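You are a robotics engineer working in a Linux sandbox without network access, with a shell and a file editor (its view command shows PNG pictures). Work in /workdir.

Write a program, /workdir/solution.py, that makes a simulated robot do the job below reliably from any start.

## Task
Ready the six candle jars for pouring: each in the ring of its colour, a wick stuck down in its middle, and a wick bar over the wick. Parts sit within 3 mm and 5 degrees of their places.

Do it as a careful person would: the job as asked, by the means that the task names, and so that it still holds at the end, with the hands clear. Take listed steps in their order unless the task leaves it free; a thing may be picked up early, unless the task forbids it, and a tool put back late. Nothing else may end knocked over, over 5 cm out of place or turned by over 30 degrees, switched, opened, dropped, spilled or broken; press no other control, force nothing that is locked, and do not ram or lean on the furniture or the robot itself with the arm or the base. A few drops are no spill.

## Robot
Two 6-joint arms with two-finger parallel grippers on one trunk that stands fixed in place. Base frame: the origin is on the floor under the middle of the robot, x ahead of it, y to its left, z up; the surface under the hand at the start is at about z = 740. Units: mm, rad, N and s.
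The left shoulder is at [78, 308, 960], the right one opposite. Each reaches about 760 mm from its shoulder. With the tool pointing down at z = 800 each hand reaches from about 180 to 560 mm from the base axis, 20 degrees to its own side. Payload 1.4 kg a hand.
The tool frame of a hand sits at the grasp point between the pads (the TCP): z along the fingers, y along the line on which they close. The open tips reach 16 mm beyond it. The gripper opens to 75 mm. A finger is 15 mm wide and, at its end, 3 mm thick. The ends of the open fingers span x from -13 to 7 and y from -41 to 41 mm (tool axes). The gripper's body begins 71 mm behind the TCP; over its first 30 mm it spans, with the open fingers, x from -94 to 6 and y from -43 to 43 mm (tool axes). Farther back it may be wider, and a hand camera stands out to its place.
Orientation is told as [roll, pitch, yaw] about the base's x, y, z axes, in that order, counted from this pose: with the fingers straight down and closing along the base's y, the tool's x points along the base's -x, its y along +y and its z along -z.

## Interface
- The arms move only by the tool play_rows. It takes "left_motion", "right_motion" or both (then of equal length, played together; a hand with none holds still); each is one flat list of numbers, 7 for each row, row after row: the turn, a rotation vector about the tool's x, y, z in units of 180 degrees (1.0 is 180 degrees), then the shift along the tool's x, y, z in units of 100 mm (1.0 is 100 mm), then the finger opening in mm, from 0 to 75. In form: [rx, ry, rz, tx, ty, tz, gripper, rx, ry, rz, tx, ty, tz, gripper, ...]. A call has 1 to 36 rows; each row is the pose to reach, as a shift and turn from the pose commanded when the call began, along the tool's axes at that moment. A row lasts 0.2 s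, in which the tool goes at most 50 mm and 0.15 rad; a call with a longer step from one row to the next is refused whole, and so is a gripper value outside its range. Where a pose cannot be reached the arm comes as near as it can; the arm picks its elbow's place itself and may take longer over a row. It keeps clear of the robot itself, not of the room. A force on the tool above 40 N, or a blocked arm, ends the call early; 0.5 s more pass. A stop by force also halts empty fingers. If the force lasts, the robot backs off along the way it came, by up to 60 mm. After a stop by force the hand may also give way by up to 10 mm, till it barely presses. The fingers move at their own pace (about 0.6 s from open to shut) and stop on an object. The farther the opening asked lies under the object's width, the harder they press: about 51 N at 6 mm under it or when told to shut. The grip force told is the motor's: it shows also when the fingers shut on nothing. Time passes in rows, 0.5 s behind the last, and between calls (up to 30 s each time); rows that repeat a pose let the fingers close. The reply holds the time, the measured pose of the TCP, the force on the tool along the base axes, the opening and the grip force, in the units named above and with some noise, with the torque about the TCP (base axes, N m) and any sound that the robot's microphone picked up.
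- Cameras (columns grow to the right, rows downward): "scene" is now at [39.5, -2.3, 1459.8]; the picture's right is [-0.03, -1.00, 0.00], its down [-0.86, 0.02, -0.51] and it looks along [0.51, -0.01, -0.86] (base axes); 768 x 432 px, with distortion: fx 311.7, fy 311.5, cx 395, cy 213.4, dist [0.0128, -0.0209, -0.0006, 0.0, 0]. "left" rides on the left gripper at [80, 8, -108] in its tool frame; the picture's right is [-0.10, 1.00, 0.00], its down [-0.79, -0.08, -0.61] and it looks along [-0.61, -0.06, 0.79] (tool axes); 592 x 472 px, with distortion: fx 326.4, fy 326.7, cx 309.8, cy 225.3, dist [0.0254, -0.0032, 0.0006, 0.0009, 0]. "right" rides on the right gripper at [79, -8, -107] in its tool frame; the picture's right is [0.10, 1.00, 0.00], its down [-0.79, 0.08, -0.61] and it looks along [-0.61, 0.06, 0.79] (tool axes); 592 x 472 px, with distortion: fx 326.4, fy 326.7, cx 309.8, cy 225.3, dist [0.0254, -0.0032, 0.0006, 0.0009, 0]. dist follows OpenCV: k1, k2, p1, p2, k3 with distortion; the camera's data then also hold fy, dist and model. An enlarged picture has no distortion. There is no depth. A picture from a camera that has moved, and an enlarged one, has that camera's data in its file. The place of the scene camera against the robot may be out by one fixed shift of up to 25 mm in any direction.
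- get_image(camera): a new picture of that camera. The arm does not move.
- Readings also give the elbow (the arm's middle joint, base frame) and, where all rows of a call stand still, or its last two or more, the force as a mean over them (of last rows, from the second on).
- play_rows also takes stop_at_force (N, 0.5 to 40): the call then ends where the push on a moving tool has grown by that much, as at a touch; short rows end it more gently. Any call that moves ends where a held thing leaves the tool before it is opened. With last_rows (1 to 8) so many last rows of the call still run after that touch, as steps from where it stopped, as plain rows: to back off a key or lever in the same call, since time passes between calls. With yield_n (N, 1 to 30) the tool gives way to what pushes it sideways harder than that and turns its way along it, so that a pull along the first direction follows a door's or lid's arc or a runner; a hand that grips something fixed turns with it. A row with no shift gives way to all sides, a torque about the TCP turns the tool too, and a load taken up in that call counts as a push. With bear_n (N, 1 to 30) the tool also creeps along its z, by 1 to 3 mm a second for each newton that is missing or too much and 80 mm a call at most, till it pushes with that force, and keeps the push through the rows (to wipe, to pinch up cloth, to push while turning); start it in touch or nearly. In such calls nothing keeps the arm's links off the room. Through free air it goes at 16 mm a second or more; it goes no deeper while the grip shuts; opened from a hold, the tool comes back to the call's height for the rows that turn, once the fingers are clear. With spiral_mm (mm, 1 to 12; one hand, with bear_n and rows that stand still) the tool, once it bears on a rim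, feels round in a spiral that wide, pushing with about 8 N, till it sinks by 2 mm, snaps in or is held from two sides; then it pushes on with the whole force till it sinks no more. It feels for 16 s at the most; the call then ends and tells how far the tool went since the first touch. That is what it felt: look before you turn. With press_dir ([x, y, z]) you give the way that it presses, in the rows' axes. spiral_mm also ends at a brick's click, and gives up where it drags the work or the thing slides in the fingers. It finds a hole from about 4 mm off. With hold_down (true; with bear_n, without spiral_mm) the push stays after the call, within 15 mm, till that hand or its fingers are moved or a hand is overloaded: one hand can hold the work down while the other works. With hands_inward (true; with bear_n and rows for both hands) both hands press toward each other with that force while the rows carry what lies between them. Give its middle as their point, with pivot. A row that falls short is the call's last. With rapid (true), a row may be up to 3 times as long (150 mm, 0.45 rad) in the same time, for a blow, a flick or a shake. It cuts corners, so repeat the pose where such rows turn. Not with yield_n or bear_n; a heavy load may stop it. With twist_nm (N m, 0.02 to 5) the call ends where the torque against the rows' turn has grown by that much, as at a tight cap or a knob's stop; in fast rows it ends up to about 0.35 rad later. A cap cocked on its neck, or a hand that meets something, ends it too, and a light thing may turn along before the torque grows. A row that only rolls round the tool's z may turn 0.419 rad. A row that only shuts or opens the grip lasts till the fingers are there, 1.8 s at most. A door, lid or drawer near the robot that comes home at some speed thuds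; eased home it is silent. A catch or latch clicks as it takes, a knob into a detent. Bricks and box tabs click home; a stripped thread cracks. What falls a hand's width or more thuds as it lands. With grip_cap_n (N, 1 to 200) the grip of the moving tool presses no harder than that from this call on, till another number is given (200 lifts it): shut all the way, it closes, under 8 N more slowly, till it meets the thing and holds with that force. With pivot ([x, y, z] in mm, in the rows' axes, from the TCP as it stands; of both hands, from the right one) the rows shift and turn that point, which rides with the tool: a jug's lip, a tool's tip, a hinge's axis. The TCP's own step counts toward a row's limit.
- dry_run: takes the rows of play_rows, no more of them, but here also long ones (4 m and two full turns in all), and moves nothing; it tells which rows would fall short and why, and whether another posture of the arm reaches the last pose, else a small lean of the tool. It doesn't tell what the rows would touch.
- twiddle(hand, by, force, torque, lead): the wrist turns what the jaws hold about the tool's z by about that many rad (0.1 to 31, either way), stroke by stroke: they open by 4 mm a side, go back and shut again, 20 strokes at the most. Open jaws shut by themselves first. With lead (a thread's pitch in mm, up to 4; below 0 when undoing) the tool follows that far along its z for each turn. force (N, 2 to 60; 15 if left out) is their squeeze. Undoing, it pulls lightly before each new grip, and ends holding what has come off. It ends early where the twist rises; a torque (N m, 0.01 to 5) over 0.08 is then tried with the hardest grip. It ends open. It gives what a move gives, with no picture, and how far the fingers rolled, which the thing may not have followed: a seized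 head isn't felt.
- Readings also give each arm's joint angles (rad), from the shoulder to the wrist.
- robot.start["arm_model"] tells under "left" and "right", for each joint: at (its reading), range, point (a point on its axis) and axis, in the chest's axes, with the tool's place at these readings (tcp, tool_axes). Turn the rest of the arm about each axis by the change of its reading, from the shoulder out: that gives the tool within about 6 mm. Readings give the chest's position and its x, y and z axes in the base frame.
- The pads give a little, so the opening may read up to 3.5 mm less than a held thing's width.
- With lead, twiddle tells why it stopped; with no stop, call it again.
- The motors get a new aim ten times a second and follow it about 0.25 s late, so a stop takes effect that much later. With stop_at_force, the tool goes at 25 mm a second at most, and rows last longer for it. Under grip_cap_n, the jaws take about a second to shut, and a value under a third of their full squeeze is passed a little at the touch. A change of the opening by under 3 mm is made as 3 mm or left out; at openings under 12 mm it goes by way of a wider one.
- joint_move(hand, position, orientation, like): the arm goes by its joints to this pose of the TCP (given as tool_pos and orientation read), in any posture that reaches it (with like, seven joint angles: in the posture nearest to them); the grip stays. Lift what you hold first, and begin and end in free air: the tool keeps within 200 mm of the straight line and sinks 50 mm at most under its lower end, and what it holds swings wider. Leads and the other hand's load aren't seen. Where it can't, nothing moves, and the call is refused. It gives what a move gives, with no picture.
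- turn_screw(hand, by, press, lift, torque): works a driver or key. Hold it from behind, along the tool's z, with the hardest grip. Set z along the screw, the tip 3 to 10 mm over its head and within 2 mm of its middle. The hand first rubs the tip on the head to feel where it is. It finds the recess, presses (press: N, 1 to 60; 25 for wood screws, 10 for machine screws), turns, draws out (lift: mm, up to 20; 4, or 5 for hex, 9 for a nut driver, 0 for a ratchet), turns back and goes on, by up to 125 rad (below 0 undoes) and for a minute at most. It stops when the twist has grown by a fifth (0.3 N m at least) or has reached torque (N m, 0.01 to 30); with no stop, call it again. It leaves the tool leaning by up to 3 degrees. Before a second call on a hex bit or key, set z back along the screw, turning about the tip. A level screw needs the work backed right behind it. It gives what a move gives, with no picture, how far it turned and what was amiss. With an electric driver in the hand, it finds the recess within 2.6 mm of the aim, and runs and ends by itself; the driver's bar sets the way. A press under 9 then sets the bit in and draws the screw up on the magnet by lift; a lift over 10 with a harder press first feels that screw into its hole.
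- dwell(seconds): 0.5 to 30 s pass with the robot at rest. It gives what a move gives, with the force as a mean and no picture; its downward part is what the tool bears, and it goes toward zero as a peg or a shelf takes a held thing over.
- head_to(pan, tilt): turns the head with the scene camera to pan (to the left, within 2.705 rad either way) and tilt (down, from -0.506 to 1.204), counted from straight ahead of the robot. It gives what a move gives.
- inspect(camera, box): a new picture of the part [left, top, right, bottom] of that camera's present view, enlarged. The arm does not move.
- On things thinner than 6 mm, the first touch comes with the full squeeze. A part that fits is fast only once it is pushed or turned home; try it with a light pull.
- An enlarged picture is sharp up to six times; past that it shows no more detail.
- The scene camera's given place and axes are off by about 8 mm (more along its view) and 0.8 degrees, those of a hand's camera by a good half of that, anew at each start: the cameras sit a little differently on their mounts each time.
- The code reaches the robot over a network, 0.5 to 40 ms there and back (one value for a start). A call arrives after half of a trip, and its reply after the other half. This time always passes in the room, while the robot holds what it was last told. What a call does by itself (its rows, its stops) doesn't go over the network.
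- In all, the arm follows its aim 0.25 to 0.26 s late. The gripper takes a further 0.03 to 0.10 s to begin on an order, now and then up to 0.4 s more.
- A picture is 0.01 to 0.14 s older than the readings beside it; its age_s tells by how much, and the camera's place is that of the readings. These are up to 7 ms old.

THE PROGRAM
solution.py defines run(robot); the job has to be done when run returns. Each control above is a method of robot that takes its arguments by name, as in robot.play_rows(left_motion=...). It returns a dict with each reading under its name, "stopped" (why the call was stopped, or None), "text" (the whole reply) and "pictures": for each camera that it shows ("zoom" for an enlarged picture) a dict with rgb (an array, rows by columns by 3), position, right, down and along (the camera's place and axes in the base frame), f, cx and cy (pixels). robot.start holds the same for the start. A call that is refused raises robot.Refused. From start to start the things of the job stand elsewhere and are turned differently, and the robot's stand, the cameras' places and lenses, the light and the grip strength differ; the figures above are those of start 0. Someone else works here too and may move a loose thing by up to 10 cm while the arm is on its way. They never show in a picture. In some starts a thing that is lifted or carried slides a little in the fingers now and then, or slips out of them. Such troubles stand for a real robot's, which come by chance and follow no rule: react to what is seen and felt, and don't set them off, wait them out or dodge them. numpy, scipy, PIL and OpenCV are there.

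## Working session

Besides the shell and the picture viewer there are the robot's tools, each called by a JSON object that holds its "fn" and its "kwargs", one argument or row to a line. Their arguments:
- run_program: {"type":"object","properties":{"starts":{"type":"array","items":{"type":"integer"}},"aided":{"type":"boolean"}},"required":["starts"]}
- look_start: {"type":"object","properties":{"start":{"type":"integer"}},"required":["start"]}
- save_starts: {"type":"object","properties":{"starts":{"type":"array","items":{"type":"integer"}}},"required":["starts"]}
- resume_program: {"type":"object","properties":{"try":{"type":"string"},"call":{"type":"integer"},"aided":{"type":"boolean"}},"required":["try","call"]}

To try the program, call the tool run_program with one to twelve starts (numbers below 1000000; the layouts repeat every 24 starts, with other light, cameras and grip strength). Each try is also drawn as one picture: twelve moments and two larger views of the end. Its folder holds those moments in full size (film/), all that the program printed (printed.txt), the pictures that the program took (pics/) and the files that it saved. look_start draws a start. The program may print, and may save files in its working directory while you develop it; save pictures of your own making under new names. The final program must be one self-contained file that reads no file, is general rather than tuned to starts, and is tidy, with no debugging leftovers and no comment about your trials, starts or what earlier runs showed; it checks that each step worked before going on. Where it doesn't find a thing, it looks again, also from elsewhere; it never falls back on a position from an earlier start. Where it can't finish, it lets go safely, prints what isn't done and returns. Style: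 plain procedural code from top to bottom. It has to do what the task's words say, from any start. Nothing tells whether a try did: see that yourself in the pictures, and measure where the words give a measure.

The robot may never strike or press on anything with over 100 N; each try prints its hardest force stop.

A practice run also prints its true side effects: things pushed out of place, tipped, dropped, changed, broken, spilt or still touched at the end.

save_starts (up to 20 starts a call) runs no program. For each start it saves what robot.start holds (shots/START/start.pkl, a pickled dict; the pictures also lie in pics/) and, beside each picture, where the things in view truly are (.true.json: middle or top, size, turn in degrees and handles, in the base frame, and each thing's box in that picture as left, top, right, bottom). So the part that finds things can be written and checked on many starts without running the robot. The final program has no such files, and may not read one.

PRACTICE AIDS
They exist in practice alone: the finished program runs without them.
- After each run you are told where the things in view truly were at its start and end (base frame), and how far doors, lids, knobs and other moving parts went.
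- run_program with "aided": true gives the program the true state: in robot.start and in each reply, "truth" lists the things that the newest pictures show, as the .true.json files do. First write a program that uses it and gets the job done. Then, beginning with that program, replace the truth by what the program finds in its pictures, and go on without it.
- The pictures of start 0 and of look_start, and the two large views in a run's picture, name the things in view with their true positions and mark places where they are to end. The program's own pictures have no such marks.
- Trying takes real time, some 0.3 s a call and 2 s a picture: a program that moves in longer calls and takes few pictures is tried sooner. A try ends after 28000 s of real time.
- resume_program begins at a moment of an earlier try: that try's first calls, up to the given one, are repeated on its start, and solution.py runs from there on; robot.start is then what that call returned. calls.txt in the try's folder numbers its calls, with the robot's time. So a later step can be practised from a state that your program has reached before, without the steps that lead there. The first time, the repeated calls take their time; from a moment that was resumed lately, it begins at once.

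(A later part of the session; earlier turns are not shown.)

```bash
cd /workdir; cat src/c_vision.py; cat exp26.py
```

```text
# ---------------------------------------------------------------- pictures and edge fitting

def make_view(picture):
    """A picture with its camera, and its edges as double-angle vectors of at most unit length."""
    axes = Rotation.from_matrix(np.array([picture[k] for k in ("right", "down", "along")], float).T).as_matrix()
    rgb = cv2.GaussianBlur(np.asarray(picture["rgb"], np.float32), (0, 0), 0.7)
    gx, gy = (cv2.Scharr(rgb, -1, dx, 1 - dx) / 32 for dx in (1, 0))
    edges = np.dstack([(gx * gx - gy * gy).sum(2), 2 * (gx * gy).sum(2)])
    power = np.hypot(edges[..., 0], edges[..., 1])
    noise = 6 * np.median(power) + 4
    edges /= (cv2.dilate(power, np.ones((3, 3))) + noise)[..., None]
    return SimpleNamespace(
        given=pose(picture["position"], axes), camera=pose(picture["position"], axes), rgb=rgb, edges=edges,
        noise=np.sqrt(noise), masked=np.zeros(power.shape, np.uint8), dist=picture.get("dist"),
        focal=np.array([picture["f"], picture.get("fy") or picture["f"]]), middle=np.array([picture["cx"], picture["cy"]]))


def project(view, points):
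    v = (points - view.camera[:3, 3]) @ view.camera[:3, :3]
    n = v[..., :2] / np.maximum(v[..., 2:], 5.0)
    if view.dist is not None:
        k1, k2, p1, p2 = view.dist[:4]
        x, y = np.clip(n[..., 0], -1.5, 1.5), np.clip(n[..., 1], -1.5, 1.5)
        r2 = x * x + y * y
        n = n * (1 + k1 * r2 + k2 * r2 * r2)[..., None] + np.stack(
            [2 * p1 * x * y + p2 * (r2 + 2 * x * x), p1 * (r2 + 2 * y * y) + 2 * p2 * x * y], -1)
    return n * view.focal + view.middle


def sample(image, pixels):
    """The image at an array of pixel positions; zero outside it."""
    grid = np.asarray(pixels, np.float32)
    values = cv2.remap(image, grid.reshape(-1, grid.shape[-2], 2), None, cv2.INTER_LINEAR)
    return values.reshape(grid.shape[:-1] + image.shape[2:])


def cover(view, pieces, margin=3):
    """Mask of the picture's pixels that these convex pieces cover."""
    mask = np.zeros(view.masked.shape, np.uint8)
    for corners in pieces:
        if ((corners - view.camera[:3, 3]) @ view.camera[:3, 2]).min() > 10:
            hull = cv2.convexHull(np.clip(project(view, corners), -4000, 4000).astype(np.int32))
            cv2.fillConvexPoly(mask, hull, 1)
    return cv2.dilate(mask, np.ones((2 * margin + 1,) * 2, np.uint8))


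def visible_outline(view, kind, T, hidden):
    """The outline in the shape's own axes, without what is off the picture or hidden."""
    points, tangents = outline(kind, apply(inv(T), view.camera[:3, 3]))
    if len(points) == 0:
        return points, tangents
    free = cv2.copyMakeBorder(1 - hidden[4:-4, 4:-4], 4, 4, 4, 4, cv2.BORDER_CONSTANT).astype(np.float32)
    seen = sample(free, project(view, apply(T, points))) > 0.5
    return points[seen], tangents[seen]


def image_outline(view, points, tangents):
    """Pixels and unit normals of an outline."""
    pixels = project(view, points)
    along = unit(project(view, points + 0.3 * tangents) - pixels)
    return pixels, along[..., ::-1] * [1, -1]


def shift_rates(view, points, normals, T, spread):
    """How many pixels each edge point moves across its edge for each column of spread."""
    pixels = project(view, points)
    moves = spread[:3].T[:, None] + np.cross(spread[3:].T[:, None], points - T[:3, 3])
    return (((project(view, points + 1e-3 * moves) - pixels) * normals).sum(-1) * 1e3).T


def search(view, kind, T, spread, hidden):
    """Coarse to fine, the w for which the outline at nudged(T, spread @ w) lies best on edges."""
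    rng, size = np.random.default_rng(0), spread.shape[1]
    local, local_tangents = visible_outline(view, kind, T, np.zeros_like(hidden))
    if len(local) < 12:
        return np.zeros(size)
    keep = rng.permutation(len(local))[:140]
    arms, tangents = local[keep] @ T[:3, :3].T, local_tangents[keep] @ T[:3, :3].T
    rates = shift_rates(view, arms + T[:3, 3], image_outline(view, arms + T[:3, 3], tangents)[1], T, spread)
    metric = rates.T @ rates / len(rates)
    reach = np.sqrt(np.clip(np.linalg.eigvalsh(metric), 0, None))
    blur = 1.0
    while np.prod(np.maximum(1, 2.5 * reach / blur)) > 1500:
        blur *= 1.3
    edges = view.edges * (1 - hidden[..., None])
    w = np.vstack([np.zeros(size), rng.uniform(-2.2, 2.2, (1500, size))])
    while True:
        steps = w @ spread.T
        turns = Rotation.from_rotvec(steps[:, 3:]).as_matrix().transpose(0, 2, 1)
        pixels, n = image_outline(view, arms @ turns + (T[:3, 3] + steps[:, :3])[:, None], tangents @ turns)
        found = sample(cv2.GaussianBlur(edges, (0, 0), blur) * max(1.0, blur / 1.2), pixels)
        score = (found[..., 0] * (n[..., 0] ** 2 - n[..., 1] ** 2) + found[..., 1] * 2 * n[..., 0] * n[..., 1]).mean(1)
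        w = w[np.argsort(0.004 * (w * w).sum(1) - score)[:25]]
        if blur < 0.8:
            return w[0]
        jitter = np.linalg.cholesky(np.linalg.inv(4 * np.eye(size) + metric / blur ** 2))
        w = np.vstack([w, np.repeat(w, 24, axis=0) + rng.normal(0, 0.8, (600, size)) @ jitter.T])
        blur *= 0.65


def edge_offsets(view, pixels, normals, reach):
    """How far along each normal the nearest clear edge lies, in pixels; NaN where there is none."""
    s = np.arange(-reach - 1, reach + 1.01, 0.25)
    line = pixels[:, None] + normals[:, None] * s[:, None]
    colours = sample(view.rgb, line)
    slope = np.linalg.norm(colours[:, 4:] - colours[:, :-4], axis=2)
    s, found = s[2:-2], sample(view.edges, line)[:, 2:-2]
    double = np.c_[normals[:, 0] ** 2 - normals[:, 1] ** 2, 2 * normals[:, 0] * normals[:, 1]]
    aligned = (found * double[:, None]).sum(2) > 0.3
    peak = aligned[:, 2:-2] & (slope[:, 2:-2] >= np.max([slope[:, k:k + len(s) - 4] for k in range(5)], axis=0))
    merit = np.where(peak, np.sqrt(slope[:, 2:-2]) / (1 + (s[2:-2] / reach) ** 2), 0)
    best, rows = merit.argmax(1) + 2, np.arange(len(pixels))
    weight = np.clip(slope - 0.7 * slope[rows, best][:, None], 0, None) * (np.abs(s - s[best][:, None]) < 1.1) + 1e-9
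    return np.where(merit.max(1) > 0, (weight * s).sum(1) / weight.sum(1), np.nan)


def fit(view, kind, T, spread, hidden=None):
    """Fits a shape to the picture's edges, near T.

    The columns of spread are the steps by which it may be off. The result has the pose, the number
    of edge points in view, the share of them that lie on an edge, and the fit's information matrix.
    """
    hidden = view.masked if hidden is None else view.masked | hidden
    w = search(view, kind, T, spread, hidden)
    near = np.clip(0.65 * view.focal[0] / np.linalg.norm((T - view.camera)[:3, 3]), 1.0, 1.6)
    for reach in (3.0, 2.0, 1.5, 1.5, 1.5):
        at = nudged(T, spread @ w)
        local, tangents = visible_outline(view, kind, at, hidden)
        if len(local) < 12:
            return SimpleNamespace(pose=T, count=0, support=0.0, information=np.zeros((6, 6)))
        points = apply(at, local)
        pixels, normals = image_outline(view, points, tangents @ at[:3, :3].T)
        offsets = np.nan_to_num(edge_offsets(view, pixels, normals, reach), nan=99.0)
        weight = (offsets < 9) / (1 + (offsets / (0.4 * reach)) ** 2)
        rates = shift_rates(view, points, normals, at, np.eye(6))
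        information = rates.T @ (rates * weight[:, None])
        pull = spread.T @ rates.T @ (weight * offsets) - w
        w = w + np.linalg.solve(spread.T @ information @ spread + np.eye(len(w)), pull)
    return SimpleNamespace(pose=nudged(T, spread @ w), count=len(local), support=np.mean(np.abs(offsets) < near),
                           information=information)


def leeway(shift, turn=0.0, axes=np.eye(3)):
    """A spread for fit: how far a pose may be off along and about three axes."""
    sizes = np.r_[np.broadcast_to(shift, 3), np.broadcast_to(turn, 3)]
    return (np.kron(np.eye(2), axes) * sizes)[:, sizes > 0]


def scan(view, kind, turns, places):
    """How well a shape's outline lies on the picture's edges, for each of many turns (down) and places (across)."""
    edges, scores = cv2.GaussianBlur(view.edges, (0, 0), 1.2), np.zeros((len(turns), len(places)))
    size = 0.3 * (view.camera[2, 3] - TABLE)
    tiles = np.floor(places[:, 0] / size) * 1000 + np.floor(places[:, 1] / size)
    for tile in np.unique(tiles):
        part = places[tiles == tile]
        for k, R in enumerate(turns):
            T = pose(part.mean(0), R)
            local, tangents = outline(kind, apply(inv(T), view.camera[:3, 3]))
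            skip = max(1, len(local) // 50)
            arms = local[::skip] @ R.T
            n = image_outline(view, arms + T[:3, 3], tangents[::skip] @ R.T)[1]
            double = np.c_[n[:, 0] ** 2 - n[:, 1] ** 2, 2 * n[:, 0] * n[:, 1]].ravel() / len(n)
            found = sample(edges, project(view, part[:, None] + arms))
            scores[k, tiles == tile] = found.reshape(len(part), -1) @ double
    return scores


def grid(low, high, spacing, z):
    x, y = np.meshgrid(np.arange(low[0], high[0], spacing), np.arange(low[1], high[1], spacing))
    return np.c_[x.ravel(), y.ravel(), np.full(x.size, z)]


def parkall(scene):
    for arm in scene.arms: park(scene, arm)
def seat_one(scene,kind,ring):
    for _ in range(4):
        if is_done(scene,kind,ring): return
        parkall(scene)
        if not seated(scene,kind,ring): survey(scene)
        things = [t for t in of_kind(scene, kind) if not t.good]
        if seated(scene,kind,ring): things=[seated(scene,kind,ring)]
        make_move(scene, move_to(scene, kind, ring, things, [ways_to_take(scene, t) for t in things]))
def seen_truth(scene, ring):
    e=[e for e in LOG if e[0]=='look'][-1]; at=seat(scene,'jar',ring)[:2,3]
    d={t['name'][-4:].strip():t for t in e[7] or [] if np.linalg.norm(t['centre'][:2]-at)<50 and t['centre'][2]>775}
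    if not('jar' in d and 'wick' in d): return np.full(8,np.nan)
    return np.r_[d['jar']['centre'][:2]-at, d['jar']['centre'][2]-782, d['jar']['tilt'], np.subtract(d['wick']['centre'],d['jar']['centre'])-[0,0,20], d['wick']['tilt']]
def pinch_wick(scene, wick, stance):
    arm, point = stance.arm, PINCH + [0, stance.arm.aside, 0]
    slide(arm, shifted(stance.tool, 10 * EZ))
    seen = see_wick(scene, look(arm), wick.ring)
    seen.truth = seen_truth(scene, wick.ring)
    note('STAND', None, seen.truth, (seen.shown - seen.goal)[:3, 3] - goal_shift(scene, 'wick', wick.ring), heading(-stance.tool[:3, 0]))
    end = apply(seen.shown, PINCH_HEIGHT * EZ)
    aim(arm, point, end, 0.45, 0.2 * DEG)
    sink(arm, point, end[2])
    play(arm, [arm.q + arm.bias] * 2)
    seen.off = (apply(tool_pose(arm), point) - end) @ rz(heading(-stance.tool[:3, 0])); seen.roll = tool_pose(arm)[2, 1] / DEG
    return seen
def shut(arm):
    set_grip(arm, 0); check_grip(arm, "wick")
def jar_seen(scene, view, ring):
    jar = see_seated(scene, view, "jar", ring, seated(scene, "jar", ring).pose, STEADY_LEEWAY)
    if jar is None: raise Trouble("the jar is not seen in its ring")
    return jar
def press2(scene, wick, stance, F):
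    arm = stance.arm; seen = pinch_wick(scene, wick, stance)
    start = pinch_place(scene, arm, wick.ring); shut(arm); q1 = arm.q.copy()
    bear_down(arm, PINCH - PINCH_HEIGHT * tool_pose(arm)[2, :3], F)
    drift, felt = pinch_place(scene, arm, wick.ring) - start, arm.force[2]; q2 = arm.q.copy()
    drift = upright(seated(scene, "jar", wick.ring).pose)[:3, :3] @ drift
    arm.grip = stance.opening
    play(arm, np.linspace(arm.command, arm.q + arm.bias, 2 + int(np.abs(arm.command - arm.q).max() / 0.08) + 1)[1:])
    wick.pose = shifted(wick.pose, drift * [1, 1, 0])
    note('PRESS2', None, F, felt, drift @ rz(heading(-stance.tool[:3, 0])), seen.off, seen.roll, (q2 - q1) * 1e3)
def raise_a_bit(arm, how):
    z0, steps = apply(tool_pose(arm), PINCH)[2], []
    for lead in np.arange(0.016, 0.06, 0.004):
        rest = arm.q + arm.bias + lead_for(arm, arm.q, PINCH, 0.5); up = rest - [0, lead, 0, 0, 0, 0]
        play(arm, [up, rest] if how == 'pulse' else [up, up, rest] if how == 'long' else [up])
        steps.append(apply(tool_pose(arm), PINCH)[2] - z0)
        if steps[-1] > 1.3: break
    return np.array(steps)
def pull2(scene, wick, stance, how, wiggle=False):
    arm, ring = stance.arm, wick.ring; seen = pinch_wick(scene, wick, stance); shut(arm)
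    arm.hold = inv(tool_pose(arm)) @ seen.shown; arm.hold[1, 3] += arm.aside - apply(arm.hold, PINCH_HEIGHT * EZ)[1]
    if wiggle:
        q = arm.q.copy()
        for turn in (0.022, 0.0): follow(arm, [[q + [0, 0, 0, 0, turn, 0]]], 0.3, False)
    a = look(arm); jar = jar_seen(scene, a, ring); t0 = seen_truth(scene, ring)
    steps = raise_a_bit(arm, how)
    b = look(arm); hidden = in_front(b, scene.things, jar) | pocket_edge(b, jar)
    stays, comes = (fit(b, "jar", T, leeway(0.2), hidden) for T in (jar, b.tool @ inv(a.tool) @ jar))
    moved = (apply(b.tool, PINCH) - apply(a.tool, PINCH)) @ rz(heading(-stance.tool[:3, 0]))
    ok = comes.support > stays.support
    note('PULL2', b, ok, wiggle, how, stays.support, comes.support, steps, moved, seen.off, seen.roll, t0, seen_truth(scene, ring))
    if not ok:
        goal = seen.goal[:3, 3].copy(); tr = seen.truth[4:6] + (seen.truth[:2] * 0)
        est = (seen.shown - seen.goal)[:2, 3]
        if np.linalg.norm(tr - est) > 1.8: goal[:2] -= tr - est; note('HELPED', None, tr, est)
        else: tr = est
        for _ in range(3):
            glide(arm, arm.hold[:3, 3], goal + 7 * EZ); lower(arm, goal, 1.0, 0.5)
            if np.linalg.norm(held_pose(arm)[:2, 3] - goal[:2]) < 1.0: break
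        wick.pose = shifted(seat(scene, 'wick', ring), goal_shift(scene, 'wick', ring) + (held_pose(arm)[:3, 3] - goal) * [1, 1, 0])
    set_grip(arm, stance.opening); arm.hold = None
    return ok
def run(robot):
    cv2.setNumThreads(1)
    scene = SimpleNamespace(robot=robot, arms=[make_arm(robot, hand) for hand in SIDE], things=[], cards=[], setbacks=[], misses=[], tries=Counter())
    set_up(scene); rng=np.random.default_rng(int(abs(robot.start["left_tool_pos"][0]) * 10)); ring=[0,1,2,3,5,0,2,4][rng.integers(8)]; out=''
    try:
        seat_one(scene,'jar',ring); seat_one(scene,'wick',ring); wick=seated(scene,'wick',ring); parkall(scene)
        LOG.append(("things", pickle.dumps([scene.things, scene.board, scene.cards, scene.poster, [a.calibration for a in scene.arms]])))
        stance=press_stance(scene,wick); arm=stance.arm; arm.grip=stance.opening
        note('STANCE',None,ring,np.arccos(-stance.tool[2,2])/DEG,elbow_bend(joints_for(arm,stance.tool))/DEG)
        travel(scene, arm, nearest_joints(arm, shifted(stance.tool, stance.lift * EZ)))
        for F in rng.permutation([5,8,8,11,11]):
            how=['pulse','long','ramp'][rng.integers(3)]
            try:
                press2(scene,wick,stance,F); out+=' %d'%F
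                for k in range(5):
                    ok=pull2(scene,wick,stance,how,k>=2); out+=('w' if k>=2 else '')+'-+'[int(ok)]
                    if not ok: break
            except Trouble as t:
                note('SETBACK',None,str(t)); out+='!'; set_grip(arm,stance.opening)
            save_log()
    except Exception as e:
        import traceback; print(traceback.format_exc()[-400:])
    print(ring,out); save_log()
```

```bash
cd /workdir; cat exp23.py; cat t77.py; python3 t77.py | head -90
```

```text
def peek(scene, near):
    pixels = project(scene.overview, block((45, 45), -20, 100) + near)
    box = [int(v) for v in (*pixels.min(0), *pixels.max(0))]
    tr = scene.robot.inspect(camera="scene", box=box).get("truth") or []
    d = {t['name'][-4:].strip(): t for t in tr if np.linalg.norm(np.array(t['centre'][:2]) - near[:2]) < 45 and t['centre'][2] > 775}
    return np.subtract(d['wick']['centre'], d['jar']['centre'])*[1,1,0] if 'jar' in d and 'wick' in d else None
VARIANTS=[(f,l,e) for f in (5.0,8.0) for l in (0,1) for e in (2,4)]+[(6.5,1,2),(3.0,1,2)]
def wiggle(scene,wick):
    stance=press_stance(scene,wick); arm=stance.arm; arm.grip=stance.opening
    travel(scene, arm, nearest_joints(arm, shifted(stance.tool, stance.lift * EZ)))
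    slide(arm, shifted(stance.tool, 6 * EZ))
    goal = apply(see_wick(scene, look(arm), wick.ring).shown, PINCH_HEIGHT * EZ)
    aim(arm, PINCH, goal, 1.0); sink(arm, PINCH, goal[2]); set_grip(arm,0); q=arm.q.copy()
    for turn in (0.022,0.0): follow(arm,[[q+[0,0,0,0,turn,0]]],0.3,False)
    set_grip(arm,stance.opening); slide(arm, shifted(stance.tool, stance.lift * EZ))
def parkall(scene):
    for arm in scene.arms: park(scene, arm)
def seat_one(scene,kind,ring):
    for _ in range(4):
        if is_done(scene,kind,ring): return
        parkall(scene)
        if not seated(scene,kind,ring): survey(scene)
        things = [t for t in of_kind(scene, kind) if not t.good]
        if seated(scene,kind,ring): things=[seated(scene,kind,ring)]
        make_move(scene, move_to(scene, kind, ring, things, [ways_to_take(scene, t) for t in things]))
def tilt_test(scene,ring):
    parkall(scene); jar, wick = seated(scene, 'jar', ring), seated(scene, 'wick', ring); at = jar.pose[:3, 3].copy(); before=peek(scene,at); old=jar.pose.copy()
    scene.things = [t for t in scene.things if t is not wick]
    for k in range(4):
        scene.tries['jar',ring]=0
        stance = cheapest(all_stances(scene, 'jar', jar.pose, 'place', jar).values()); stance.opening = OPEN; arm = stance.arm
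        take(scene, jar, stance); rise(arm, 60)
        if k==0:
            slide(arm, shifted(tool_pose(arm), 60 * EZ + 60 * unit((shoulder(arm.hand) - at) * [1, 1, 0])))
            q = arm.q.copy(); q2 = q.copy(); q2[4] = 1.2 * (1 if q[4] <= 0 else -1)
            follow(arm, [[q2]], 0.6); follow(arm, [[q]], 0.6)
        place(scene, jar, stance, ring, False)
        if jar.good: break
    parkall(scene); after=peek(scene,at); scene.things.append(wick)
    wick.pose=pose(jar.pose[:3,3]+JAR_FLOOR*EZ+after); wick.looks=0
    stuck=np.linalg.norm(after)<5.5; wick.good=bool(np.linalg.norm(after)<2.3)
    note('RESULT',None,stuck,before,after); return stuck
def run(robot):
    global PRESS,PRESS_TRIES,LEADS,EASE
    cv2.setNumThreads(1); PRESS_TRIES=1
    scene = SimpleNamespace(robot=robot, arms=[make_arm(robot, hand) for hand in SIDE], things=[], cards=[], setbacks=[], misses=[], tries=Counter())
    set_up(scene); rng=np.random.default_rng(int(abs(robot.start["left_tool_pos"][0]) * 10)); ring=[0,1,2,3,5,0,2,4][rng.integers(8)]; out=''
    try:
        seat_one(scene,'jar',ring); control=rng.random()<0.5
        for k in list(rng.permutation(len(VARIANTS)))+[None]:
            scene.setbacks=[]; wick=seated(scene,'wick',ring)
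            was=bool(wick and wick.good and wick.stuck)
            if k is None and not was: break
            scene.tries['wick',ring]=0
            seat_one(scene,'wick',ring); wick=seated(scene,'wick',ring)
            try:
                if was: wiggle(scene,wick)
                note('TRIAL',None,ring,k is not None and VARIANTS[k],was)
                if k is not None:
                    PRESS,l,EASE=VARIANTS[k]; LEADS=l*np.array([0, 1, 1, 1, 0, 0])
                    press_wick(scene,wick)
            except Trouble as t: note('SETBACK',None,str(t))
            wick.stuck=tilt_test(scene,ring); out+=('|' if k is None else '')+('S' if wick.stuck else 'f'); save_log()
    except Exception as e:
        import traceback; print(traceback.format_exc()[-300:])
    print(ring,out); save_log()
from dev import *
np.set_printoptions(precision=1,suppress=True,linewidth=220,sign=' ',floatmode='fixed')
rows=[]
for f in sorted(glob.glob('runs/048_start*/log.pkl')):
    L=pickle.load(open(f,'rb')); plays=[]; cur=None; looks=[]
    for e in L:
        if e[0]=='play': plays.append(e)
        if e[0]=='look': looks.append(e)
        if e[0]!='note': continue
        if e[1]=='TRIAL': cur=dict(run=f.split('/')[1][9:],ring=e[3][0],var=e[3][1],was=e[3][2])
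        if e[1]=='PRESSED' and cur: cur['p']=e[3]; cur['plays']=plays[-4:]; cur['looks']=looks[-3:]
        if e[1]=='RESULT' and cur: cur['res']=e[3][0]; cur['ba']=e[3][1:]; rows.append(cur); cur=None
out=[]
for x in rows:
    if 'p' not in x: print('control',x['run'],x['var'],x['res'],x['ba']); continue
    h=x['plays'][0][1]; P=[apply(forward(h,p[4]),PINCH) for p in x['plays']]; T=forward(h,x['plays'][1][4]); R=rz(heading(-T[:3,0]))
    d=(P[2]-P[1])@R; c=(P[1]-P[0])@R; r=(P[3]-P[2])@R
    out.append((-d[2],'%3s r%d %s %s was%d'%(x['run'],x['ring'],x['var'],'S' if x['res'] else 'f',x['was']),'felt %4.1f'%x['p'][3],'read',d,'cam',x['p'][4],'close',c,'release',r,'roll %.2f'%x['p'][5]))
for o in sorted(out,key=lambda o:o[0]): print(*o[1:])
print()
tab={}
for x in rows:
    if 'p' in x:
        d=np.hypot(*x['p'][4][:2]); b=x['ba'][0]
        if b is None: continue
        tab.setdefault((round(float(np.hypot(*b[:2])),1)),[]).append(('S' if x['res'] else 'f')+('' if d<0.5 else "'")+('w' if x['was'] else ''))
for k in sorted(tab): print(k,' '.join(sorted(tab[k])))
print([ (x['run'],x['ba']) for x in rows if not x['res']])
control 10 False False (array([ 0.0, -1.0,  0.0]), array([-9.0, 10.0,  0.0]))
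control 5 False True (array([ 0.0,  0.0,  0.0]), array([ 0.0,  0.0,  0.0]))
control 6 False False (array([ 3.0,  5.0,  0.0]), array([-10.0,  -9.0,   0.0]))
  8 r4 (5.0, 0, 2) S was1 felt  4.6 read [-0.6  0.4 -0.3] cam [ 0.4  0.3  0.5] close [ 0.3 -0.1  0.3] release [-0.7 -0.0 -3.2] roll 0.03
  8 r4 (5.0, 1, 4) S was1 felt  7.0 read [-1.0  0.0 -0.3] cam [-0.2 -0.1  0.3] close [-0.0 -0.2 -0.1] release [-0.6  0.4 -1.6] roll 0.18
  8 r4 (5.0, 0, 4) f was0 felt  4.3 read [-0.9  0.5 -0.3] cam [ 0.2 -0.4  0.2] close [ 0.7 -0.2  0.2] release [-1.4  0.3 -2.1] roll 0.09
  8 r4 (3.0, 1, 2) S was1 felt  3.9 read [-0.6 -0.2 -0.4] cam [-0.0 -0.1 -0.1] close [ 0.1  0.0  0.1] release [-3.1 -0.1 -3.8] roll 0.10
  8 r4 (5.0, 1, 2) S was1 felt  8.2 read [-0.6  0.4 -0.6] cam [ 0.5  0.0 -0.1] close [ 0.2 -0.1  0.1] release [-0.0 -0.2 -0.1] roll 0.05
  8 r4 (8.0, 0, 4) S was1 felt  6.8 read [-1.0  0.3 -0.6] cam [-0.1  0.2  0.3] close [ 0.0 -0.1  0.0] release [-3.8 -0.2 -7.4] roll -0.03
  8 r4 (8.0, 0, 2) S was0 felt  8.4 read [-0.9  0.6 -0.7] cam [ 0.1  0.1  0.2] close [ 0.4 -0.1  0.2] release [-0.4 -0.1 -1.9] roll 0.03
  8 r4 (6.5, 1, 2) S was1 felt 10.1 read [-0.9 -0.1 -0.7] cam [-0.0 -0.5  0.1] close [-0.0 -0.1  0.1] release [-1.4  0.4 -2.2] roll -0.14
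  2 r4 (5.0, 0, 2) f was0 felt  3.7 read [-0.7  0.1 -0.7] cam [-0.7 -0.9 -0.2] close [-0.1 -0.4 -0.0] release [-1.0  0.6 -1.0] roll 0.05
  2 r4 (3.0, 1, 2) f was0 felt  3.8 read [-1.0 -0.1 -0.7] cam [-0.8 -0.1  0.1] close [-0.1  0.3  0.0] release [-2.1 -0.2 -2.0] roll 0.02
  8 r4 (8.0, 1, 4) S was1 felt  8.9 read [-0.9  0.2 -0.7] cam [ 0.3 -0.0  0.0] close [ 0.1 -0.0  0.0] release [ -6.7  -0.9 -10.0] roll 0.13
  8 r4 (8.0, 1, 2) S was0 felt  9.0 read [-0.9  0.1 -0.8] cam [ 0.4 -0.1  0.2] close [ 0.2  0.1  0.1] release [ -4.5   0.6 -10.6] roll -0.01
  6 r3 (5.0, 0, 2) S was1 felt  4.3 read [-0.6  0.2 -1.0] cam [ 0.1 -0.0 -0.1] close [ 0.0  0.0  0.1] release [-1.9  0.0 -2.4] roll -0.07
 10 r4 (5.0, 0, 2) f was1 felt  3.4 read [-1.0 -0.2 -1.0] cam [ 0.1 -0.1 -0.0] close [ 0.1 -0.4 -0.0] release [-0.5 -0.3 -0.0] roll 0.14
  2 r4 (6.5, 1, 2) S was0 felt  9.5 read [-1.3  0.1 -1.0] cam [-0.4  0.1  0.3] close [ 0.1 -0.0  0.1] release [-2.1  0.1 -3.1] roll 0.03
  2 r4 (5.0, 0, 4) f was1 felt  0.8 read [-1.4 -0.1 -1.0] cam [-0.9 -0.4 -0.4] close [ 0.5 -0.2  0.2] release [-3.1  0.0 -3.2] roll -0.11
 10 r4 (3.0, 1, 2) S was0 felt  4.2 read [-0.7 -0.5 -1.1] cam [ 0.2 -0.2 -0.2] close [ 0.1 -0.2  0.2] release [-0.1 -0.5  0.9] roll 0.08
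  2 r4 (8.0, 0, 2) S was1 felt  7.2 read [-1.4  0.3 -1.1] cam [-0.4  0.1 -0.3] close [ 0.1 -0.4  0.1] release [-3.5  0.3 -4.0] roll 0.10
  2 r4 (5.0, 1, 4) f was1 felt  6.1 read [-0.8 -0.3 -1.2] cam [-0.0 -0.1 -0.5] close [ 0.0  0.1  0.0] release [-2.7  0.1 -1.0] roll -0.11
  5 r1 (5.0, 0, 4) S was0 felt  4.8 read [-0.6  0.1 -1.2] cam [ 0.2 -0.2  0.2] close [-0.0 -0.2  0.0] release [-4.6  0.9 -5.9] roll 0.07
  6 r3 (5.0, 0, 4) S was0 felt  4.5 read [-0.8 -0.3 -1.2] cam [ 0.0 -0.2 -0.1] close [-0.0  0.2 -0.1] release [-2.8  1.1 -3.0] roll -0.18
  6 r3 (3.0, 1, 2) S was0 felt  5.2 read [-0.8 -0.6 -1.3] cam [-0.1 -0.2 -0.1] close [ 0.3 -0.3  0.3] release [ 0.9  0.5 -0.3] roll -0.01
  6 r3 (5.0, 1, 2) S was0 felt  6.7 read [-1.1 -0.5 -1.3] cam [ 0.2 -0.0  0.0] close [ 0.2  0.1 -0.2] release [-2.5 -0.8 -4.5] roll -0.11
  6 r3 (5.0, 1, 4) S was0 felt  6.8 read [-0.9 -0.1 -1.3] cam [ 0.2 -0.1 -0.0] close [ 0.1 -0.3  0.0] release [-2.5  1.5 -4.2] roll -0.13
 19 r0 (5.0, 0, 4) S was0 felt  4.4 read [-0.8  0.4 -1.3] cam [-0.3 -0.1  0.4] close [-0.0  0.0 -0.1] release [-4.3  0.2 -4.9] roll -0.02
  2 r4 (5.0, 1, 2) f was0 felt 11.4 read [-1.5 -0.2 -1.3] cam [ 0.5 -0.3 -0.3] close [ 1.1 -0.1  0.2] release [-1.5 -0.5 -5.0] roll -0.03
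 10 r4 (5.0, 0, 4) f was1 felt  4.1 read [-2.0 -0.0 -1.3] cam [-0.9 -0.1 -0.1] close [ 0.4 -0.3  0.4] release [-3.4  0.7 -4.4] roll 0.13
  2 r4 (8.0, 0, 4) f was0 felt  3.7 read [-1.5  0.0 -1.4] cam [-0.5 -0.1 -0.5] close [-0.0  0.1 -0.0] release [-4.2  0.5 -2.5] roll 0.08
 10 r4 (5.0, 1, 2) S was1 felt  5.9 read [-0.6  0.8 -1.5] cam [ 0.4  0.3 -0.0] close [ 0.0  0.6 -0.3] release [-1.3  0.0 -0.5] roll 0.02
 10 r4 (5.0, 1, 4) S was1 felt  7.4 read [-0.6  0.8 -1.5] cam [ 0.2 -0.1 -0.2] close [ 0.1 -0.1  0.0] release [-3.0  0.8 -2.4] roll -0.08
 19 r0 (5.0, 0, 2) S was1 felt  3.6 read [-0.8 -0.6 -1.5] cam [-0.2 -0.0  0.1] close [-0.2  0.7 -0.7] release [-3.0  0.4 -1.8] roll 0.08
  5 r1 (5.0, 0, 2) S was0 felt  2.3 read [-1.0  0.1 -1.5] cam [ 0.2  0.2 -0.1] close [ 0.1  0.0 -0.2] release [-2.2 -0.8 -0.7] roll -0.07
  2 r4 (8.0, 1, 4) S was0 felt 11.2 read [-1.6 -0.5 -1.5] cam [-0.5 -0.1 -0.4] close [ 0.0  0.6  0.1] release [-5.4  0.0 -8.0] roll 0.02
  5 r1 (3.0, 1, 2) f was0 felt  5.2 read [-1.7  0.2 -1.5] cam [ 0.5  0.3  0.4] close [ 1.8  0.0  0.7] release [-1.1 -0.2 -1.9] roll 0.08
 19 r0 (3.0, 1, 2) f was0 felt  5.1 read [-0.2 -0.5 -1.6] cam [ 0.8  0.2 -0.2] close [ 0.8  0.5 -0.2] release [ 0.0 -0.3  1.2] roll 0.34
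 10 r4 (6.5, 1, 2) S was1 felt  8.7 read [-1.0 -0.1 -1.6] cam [-0.2 -0.1  0.3] close [-0.0 -0.2 -0.0] release [-1.9 -0.8 -0.2] roll 0.02
  6 r3 (6.5, 1, 2) S was1 felt  9.6 read [-1.6 -0.5 -1.6] cam [-0.1 -0.2 -0.2] close [-0.0  0.2 -0.0] release [-5.4 -0.6 -5.7] roll 0.17
 10 r4 (8.0, 0, 4) f was0 felt  6.6 read [-1.3  0.4 -1.6] cam [-0.0  0.5  0.2] close [ 0.2  0.3  0.0] release [-2.5  0.4 -1.1] roll 0.05
  6 r3 (8.0, 0, 2) S was1 felt  7.6 read [-1.4 -0.4 -1.7] cam [-0.3 -0.0 -0.3] close [ 0.0  0.0  0.1] release [-0.8 -1.2  0.4] roll 0.07
  2 r4 (8.0, 1, 2) f was0 felt  7.0 read [-1.2 -0.4 -1.7] cam [-0.3 -0.5  0.0] close [ 0.1  0.0  0.1] release [-3.1 -0.3 -3.6] roll -0.00
  6 r3 (8.0, 0, 4) S was1 felt  6.9 read [-1.3  0.0 -1.8] cam [ 0.1  0.1 -0.2] close [-0.1 -1.3 -0.2] release [-4.3  0.4 -5.1] roll 0.15
  3 r0 (8.0, 0, 4) S was0 felt  8.0 read [-1.0  0.4 -1.8] cam [-0.3  0.0 -0.0] close [ 0.1 -0.3 -0.1] release [-5.5  0.7 -8.3] roll 0.13
 10 r4 (8.0, 0, 2) S was1 felt  6.7 read [-1.3  0.6 -1.8] cam [ 0.7 -0.2 -0.2] close [ 1.0 -0.6  0.2] release [-3.1 -0.0 -0.9] roll 0.04
  1 r0 (3.0, 1, 2) f was1 felt  3.8 read [-2.6 -0.7 -1.9] cam [-1.3 -0.3  0.1] close [ 0.8 -0.2  0.3] release [-1.0  0.8  1.0] roll -0.17
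 10 r4 (8.0, 1, 2) S was0 felt 10.1 read [-1.3  1.0 -1.9] cam [-0.5 -0.3 -0.0] close [-0.2  0.0 -0.4] release [ -7.8   0.2 -10.3] roll -0.36
  4 r0 (3.0, 1, 2) S was0 felt  5.8 read [-0.3 -0.8 -1.9] cam [-0.0 -0.1 -0.1] close [ 0.1  0.0  0.1] release [-0.1  0.7  0.8] roll -0.27
  5 r1 (5.0, 1, 4) f was1 felt  6.7 read [-1.3  0.3 -1.9] cam [-0.4  0.5 -0.3] close [ 0.1 -0.2  0.2] release [-3.1  0.6 -4.9] roll -0.05
  5 r1 (5.0, 1, 2) f was0 felt  5.3 read [-1.2  0.9 -1.9] cam [-0.3  0.5 -0.1] close [ 0.0  0.1 -0.0] release [-2.3 -1.7 -1.3] roll -0.04
  6 r3 (8.0, 1, 4) S was1 felt  9.6 read [-2.0 -0.7 -1.9] cam [ 0.3 -0.5  0.4] close [ 1.1 -0.4  0.3] release [ -6.4   0.8 -13.6] roll -0.09
  6 r3 (8.0, 1, 2) S was1 felt 10.1 read [-1.8 -0.4 -2.0] cam [ 0.1  0.3  0.0] close [ 0.1  0.2 -0.3] release [-3.3 -0.7 -8.2] roll 0.14
  4 r0 (5.0, 0, 4) f was1 felt  3.2 read [-1.2  0.8 -2.0] cam [-1.0  0.5 -0.1] close [-0.0 -1.3 -0.5] release [-4.2 -0.3 -6.3] roll 0.14
 10 r4 (8.0, 1, 4) S was0 felt  9.5 read [-1.5  0.8 -2.1] cam [ 0.0 -0.1 -0.1] close [ 0.1  0.2  0.2] release [-3.2  0.1 -3.2] roll 0.02
  7 r2 (5.0, 0, 4) f was0 felt  3.8 read [-1.2  0.1 -2.1] cam [-0.8 -0.1 -0.3] close [-0.1  0.1 -0.0] release [-3.2 -0.4 -2.5] roll 0.16
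  4 r0 (5.0, 0, 2) S was0 felt  5.0 read [-1.0  0.4 -2.1] cam [-0.0  0.3 -0.1] close [ 0.0 -0.1 -0.1] release [-4.2 -0.0 -3.5] roll -0.05
  5 r1 (6.5, 1, 2) f was0 felt  7.4 read [-1.2  0.3 -2.3] cam [-0.2  0.3 -0.1] close [ 0.1  0.4  0.1] release [-4.9 -0.3 -9.4] roll 0.11
  5 r1 (8.0, 0, 4) S was1 felt  7.9 read [-1.5  0.6 -2.3] cam [-0.2  0.6  0.2] close [-0.1  0.1  0.3] release [-2.4 -0.1 -2.8] roll -0.07
 19 r0 (5.0, 1, 2) f was0 felt  6.7 read [-1.2  0.4 -2.4] cam [-0.5  0.2 -0.1] close [-0.1 -0.4 -0.1] release [-3.2 -0.7 -5.3] roll 0.02
  5 r1 (8.0, 0, 2) S was1 felt  7.4 read [-1.5  0.3 -2.4] cam [ 0.6 -0.0  0.5] close [ 1.1 -0.4  0.7] release [-1.9 -0.7 -0.3] roll -0.00
 19 r0 (8.0, 0, 4) S was0 felt  6.5 read [-1.3  0.2 -2.5] cam [-0.1  0.1  0.0] close [ 0.1  0.1  0.2] release [-1.8 -0.4  0.5] roll 0.11
 19 r0 (8.0, 0, 2) S was1 felt  7.1 read [-1.4 -0.5 -2.7] cam [ 1.4 -0.2 -0.0] close [ 2.0  0.9  0.3] release [-2.0 -0.6 -1.8] roll -0.15
  1 r0 (5.0, 1, 4) S was0 felt  4.9 read [-1.1 -0.5 -2.7] cam [ 0.2  0.2 -0.4] close [ 0.1  0.0  0.2] release [-2.8  0.9 -1.2] roll 0.06
 19 r0 (5.0, 1, 4) f was0 felt  5.4 read [-1.1 -0.2 -2.7] cam [-0.3  0.4 -0.2] close [ 0.3  0.2  0.3] release [ 0.5  1.0 -3.0] roll 0.12
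  7 r2 (5.0, 1, 4) f was1 felt  6.4 read [-0.8 -0.4 -2.8] cam [ 0.0  0.0 -0.1] close [ 0.2  0.1  0.1] release [-1.9 -0.8 -1.0] roll 0.16
  1 r0 (8.0, 0, 4) S was0 felt  6.2 read [-0.9 -1.3 -2.9] cam [ 0.0  0.1 -0.3] close [-0.3  0.3 -0.2] release [-5.3 -0.6 -8.5] roll -0.01
  4 r0 (5.0, 1, 4) f was0 felt  5.5 read [-1.3 -0.7 -3.0] cam [-0.4 -1.1 -0.1] close [ 1.0 -0.6  0.1] release [-3.7  0.6 -3.5] roll -0.03
  4 r0 (5.0, 1, 2) S was1 felt  7.1 read [-1.3 -0.2 -3.1] cam [-0.6  0.2 -0.2] close [-0.0 -0.1 -0.0] release [-2.2  0.9 -0.3] roll 0.10
 19 r0 (8.0, 1, 4) S was0 felt  9.0 read [-1.2 -0.9 -3.1] cam [ 0.0  0.1  0.3] close [ 0.1  0.1  0.1] release [-5.2  1.0 -9.5] roll 0.17
  5 r1 (8.0, 1, 2) S was0 felt  9.6 read [-2.0  0.8 -3.1] cam [ 0.5 -0.1 -0.2] close [ 1.1 -0.4  0.3] release [-4.2  0.5 -4.2] roll -0.04
 19 r0 (6.5, 1, 2) f was0 felt  9.2 read [-1.9  0.7 -3.2] cam [-1.2 -0.2 -0.4] close [ 0.0 -0.3  0.3] release [-1.2 -1.5  0.3] roll -0.10
  5 r1 (8.0, 1, 4) f was1 felt  8.3 read [-1.5 -0.1 -3.2] cam [ 1.3  0.3  0.3] close [ 1.4  0.3  0.3] release [-4.9  0.6 -9.5] roll -0.04
 19 r0 (8.0, 1, 2) S was0 felt  7.6 read [-1.8  0.3 -3.3] cam [-0.3 -0.1 -0.4] close [-0.2 -0.6  0.1] release [-0.0  0.8 -1.3] roll 0.03
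  4 r0 (6.5, 1, 2) S was0 felt  7.5 read [-1.2  0.4 -3.4] cam [-0.4  0.4  0.0] close [ 0.1  0.3  0.1] release [-0.8 -0.8 -0.4] roll -0.06
  4 r0 (8.0, 0, 4) S was0 felt  6.3 read [-1.5 -0.3 -3.4] cam [ 0.7 -0.3 -0.2] close [ 1.0 -0.3  0.2] release [-4.3  0.7 -9.8] roll -0.35
  4 r0 (8.0, 0, 2) f was1 felt  7.8 read [-1.4 -0.7 -3.4] cam [ 0.1 -0.5  0.4] close [ 0.5 -0.0  0.3] release [-2.4 -0.1 -5.4] roll -0.33
  1 r0 (8.0, 1, 2) S was1 felt  9.9 read [-1.5 -1.2 -3.5] cam [-0.5  0.6 -0.2] close [ 0.0 -0.1  0.3] release [-4.3  1.2 -2.8] roll 0.11
  4 r0 (8.0, 1, 2) S was1 felt 10.2 read [-1.4  0.4 -4.4] cam [ 0.1  0.0 -0.1] close [ 0.1  0.5 -0.2] release [-3.2 -1.5 -3.8] roll -0.01
  7 r2 (8.0, 1, 2) S was0 felt  9.1 read [-2.1 -0.4 -4.5] cam [-0.1  0.4 -0.3] close [ 0.8  0.4  0.2] release [-2.8  0.6 -2.9] roll -0.18

0.0 S S S
1.0 S S S S S S S S S S S' S' S' S'w S'w Sw Sw f f f' f' f' f'
1.4 S S S S' Sw Sw Sw Sw Sw f' f' f'w f'w fw
2.0 S S'w Sw f' f'
2.2 S S S'w Sw Sw f' f' f'w
2.8 S S'w Sw Sw f' f' f' fw
3.0 S'w f'
3.2 S S'w f'w f'w
3.6 S Sw Sw Sw
```

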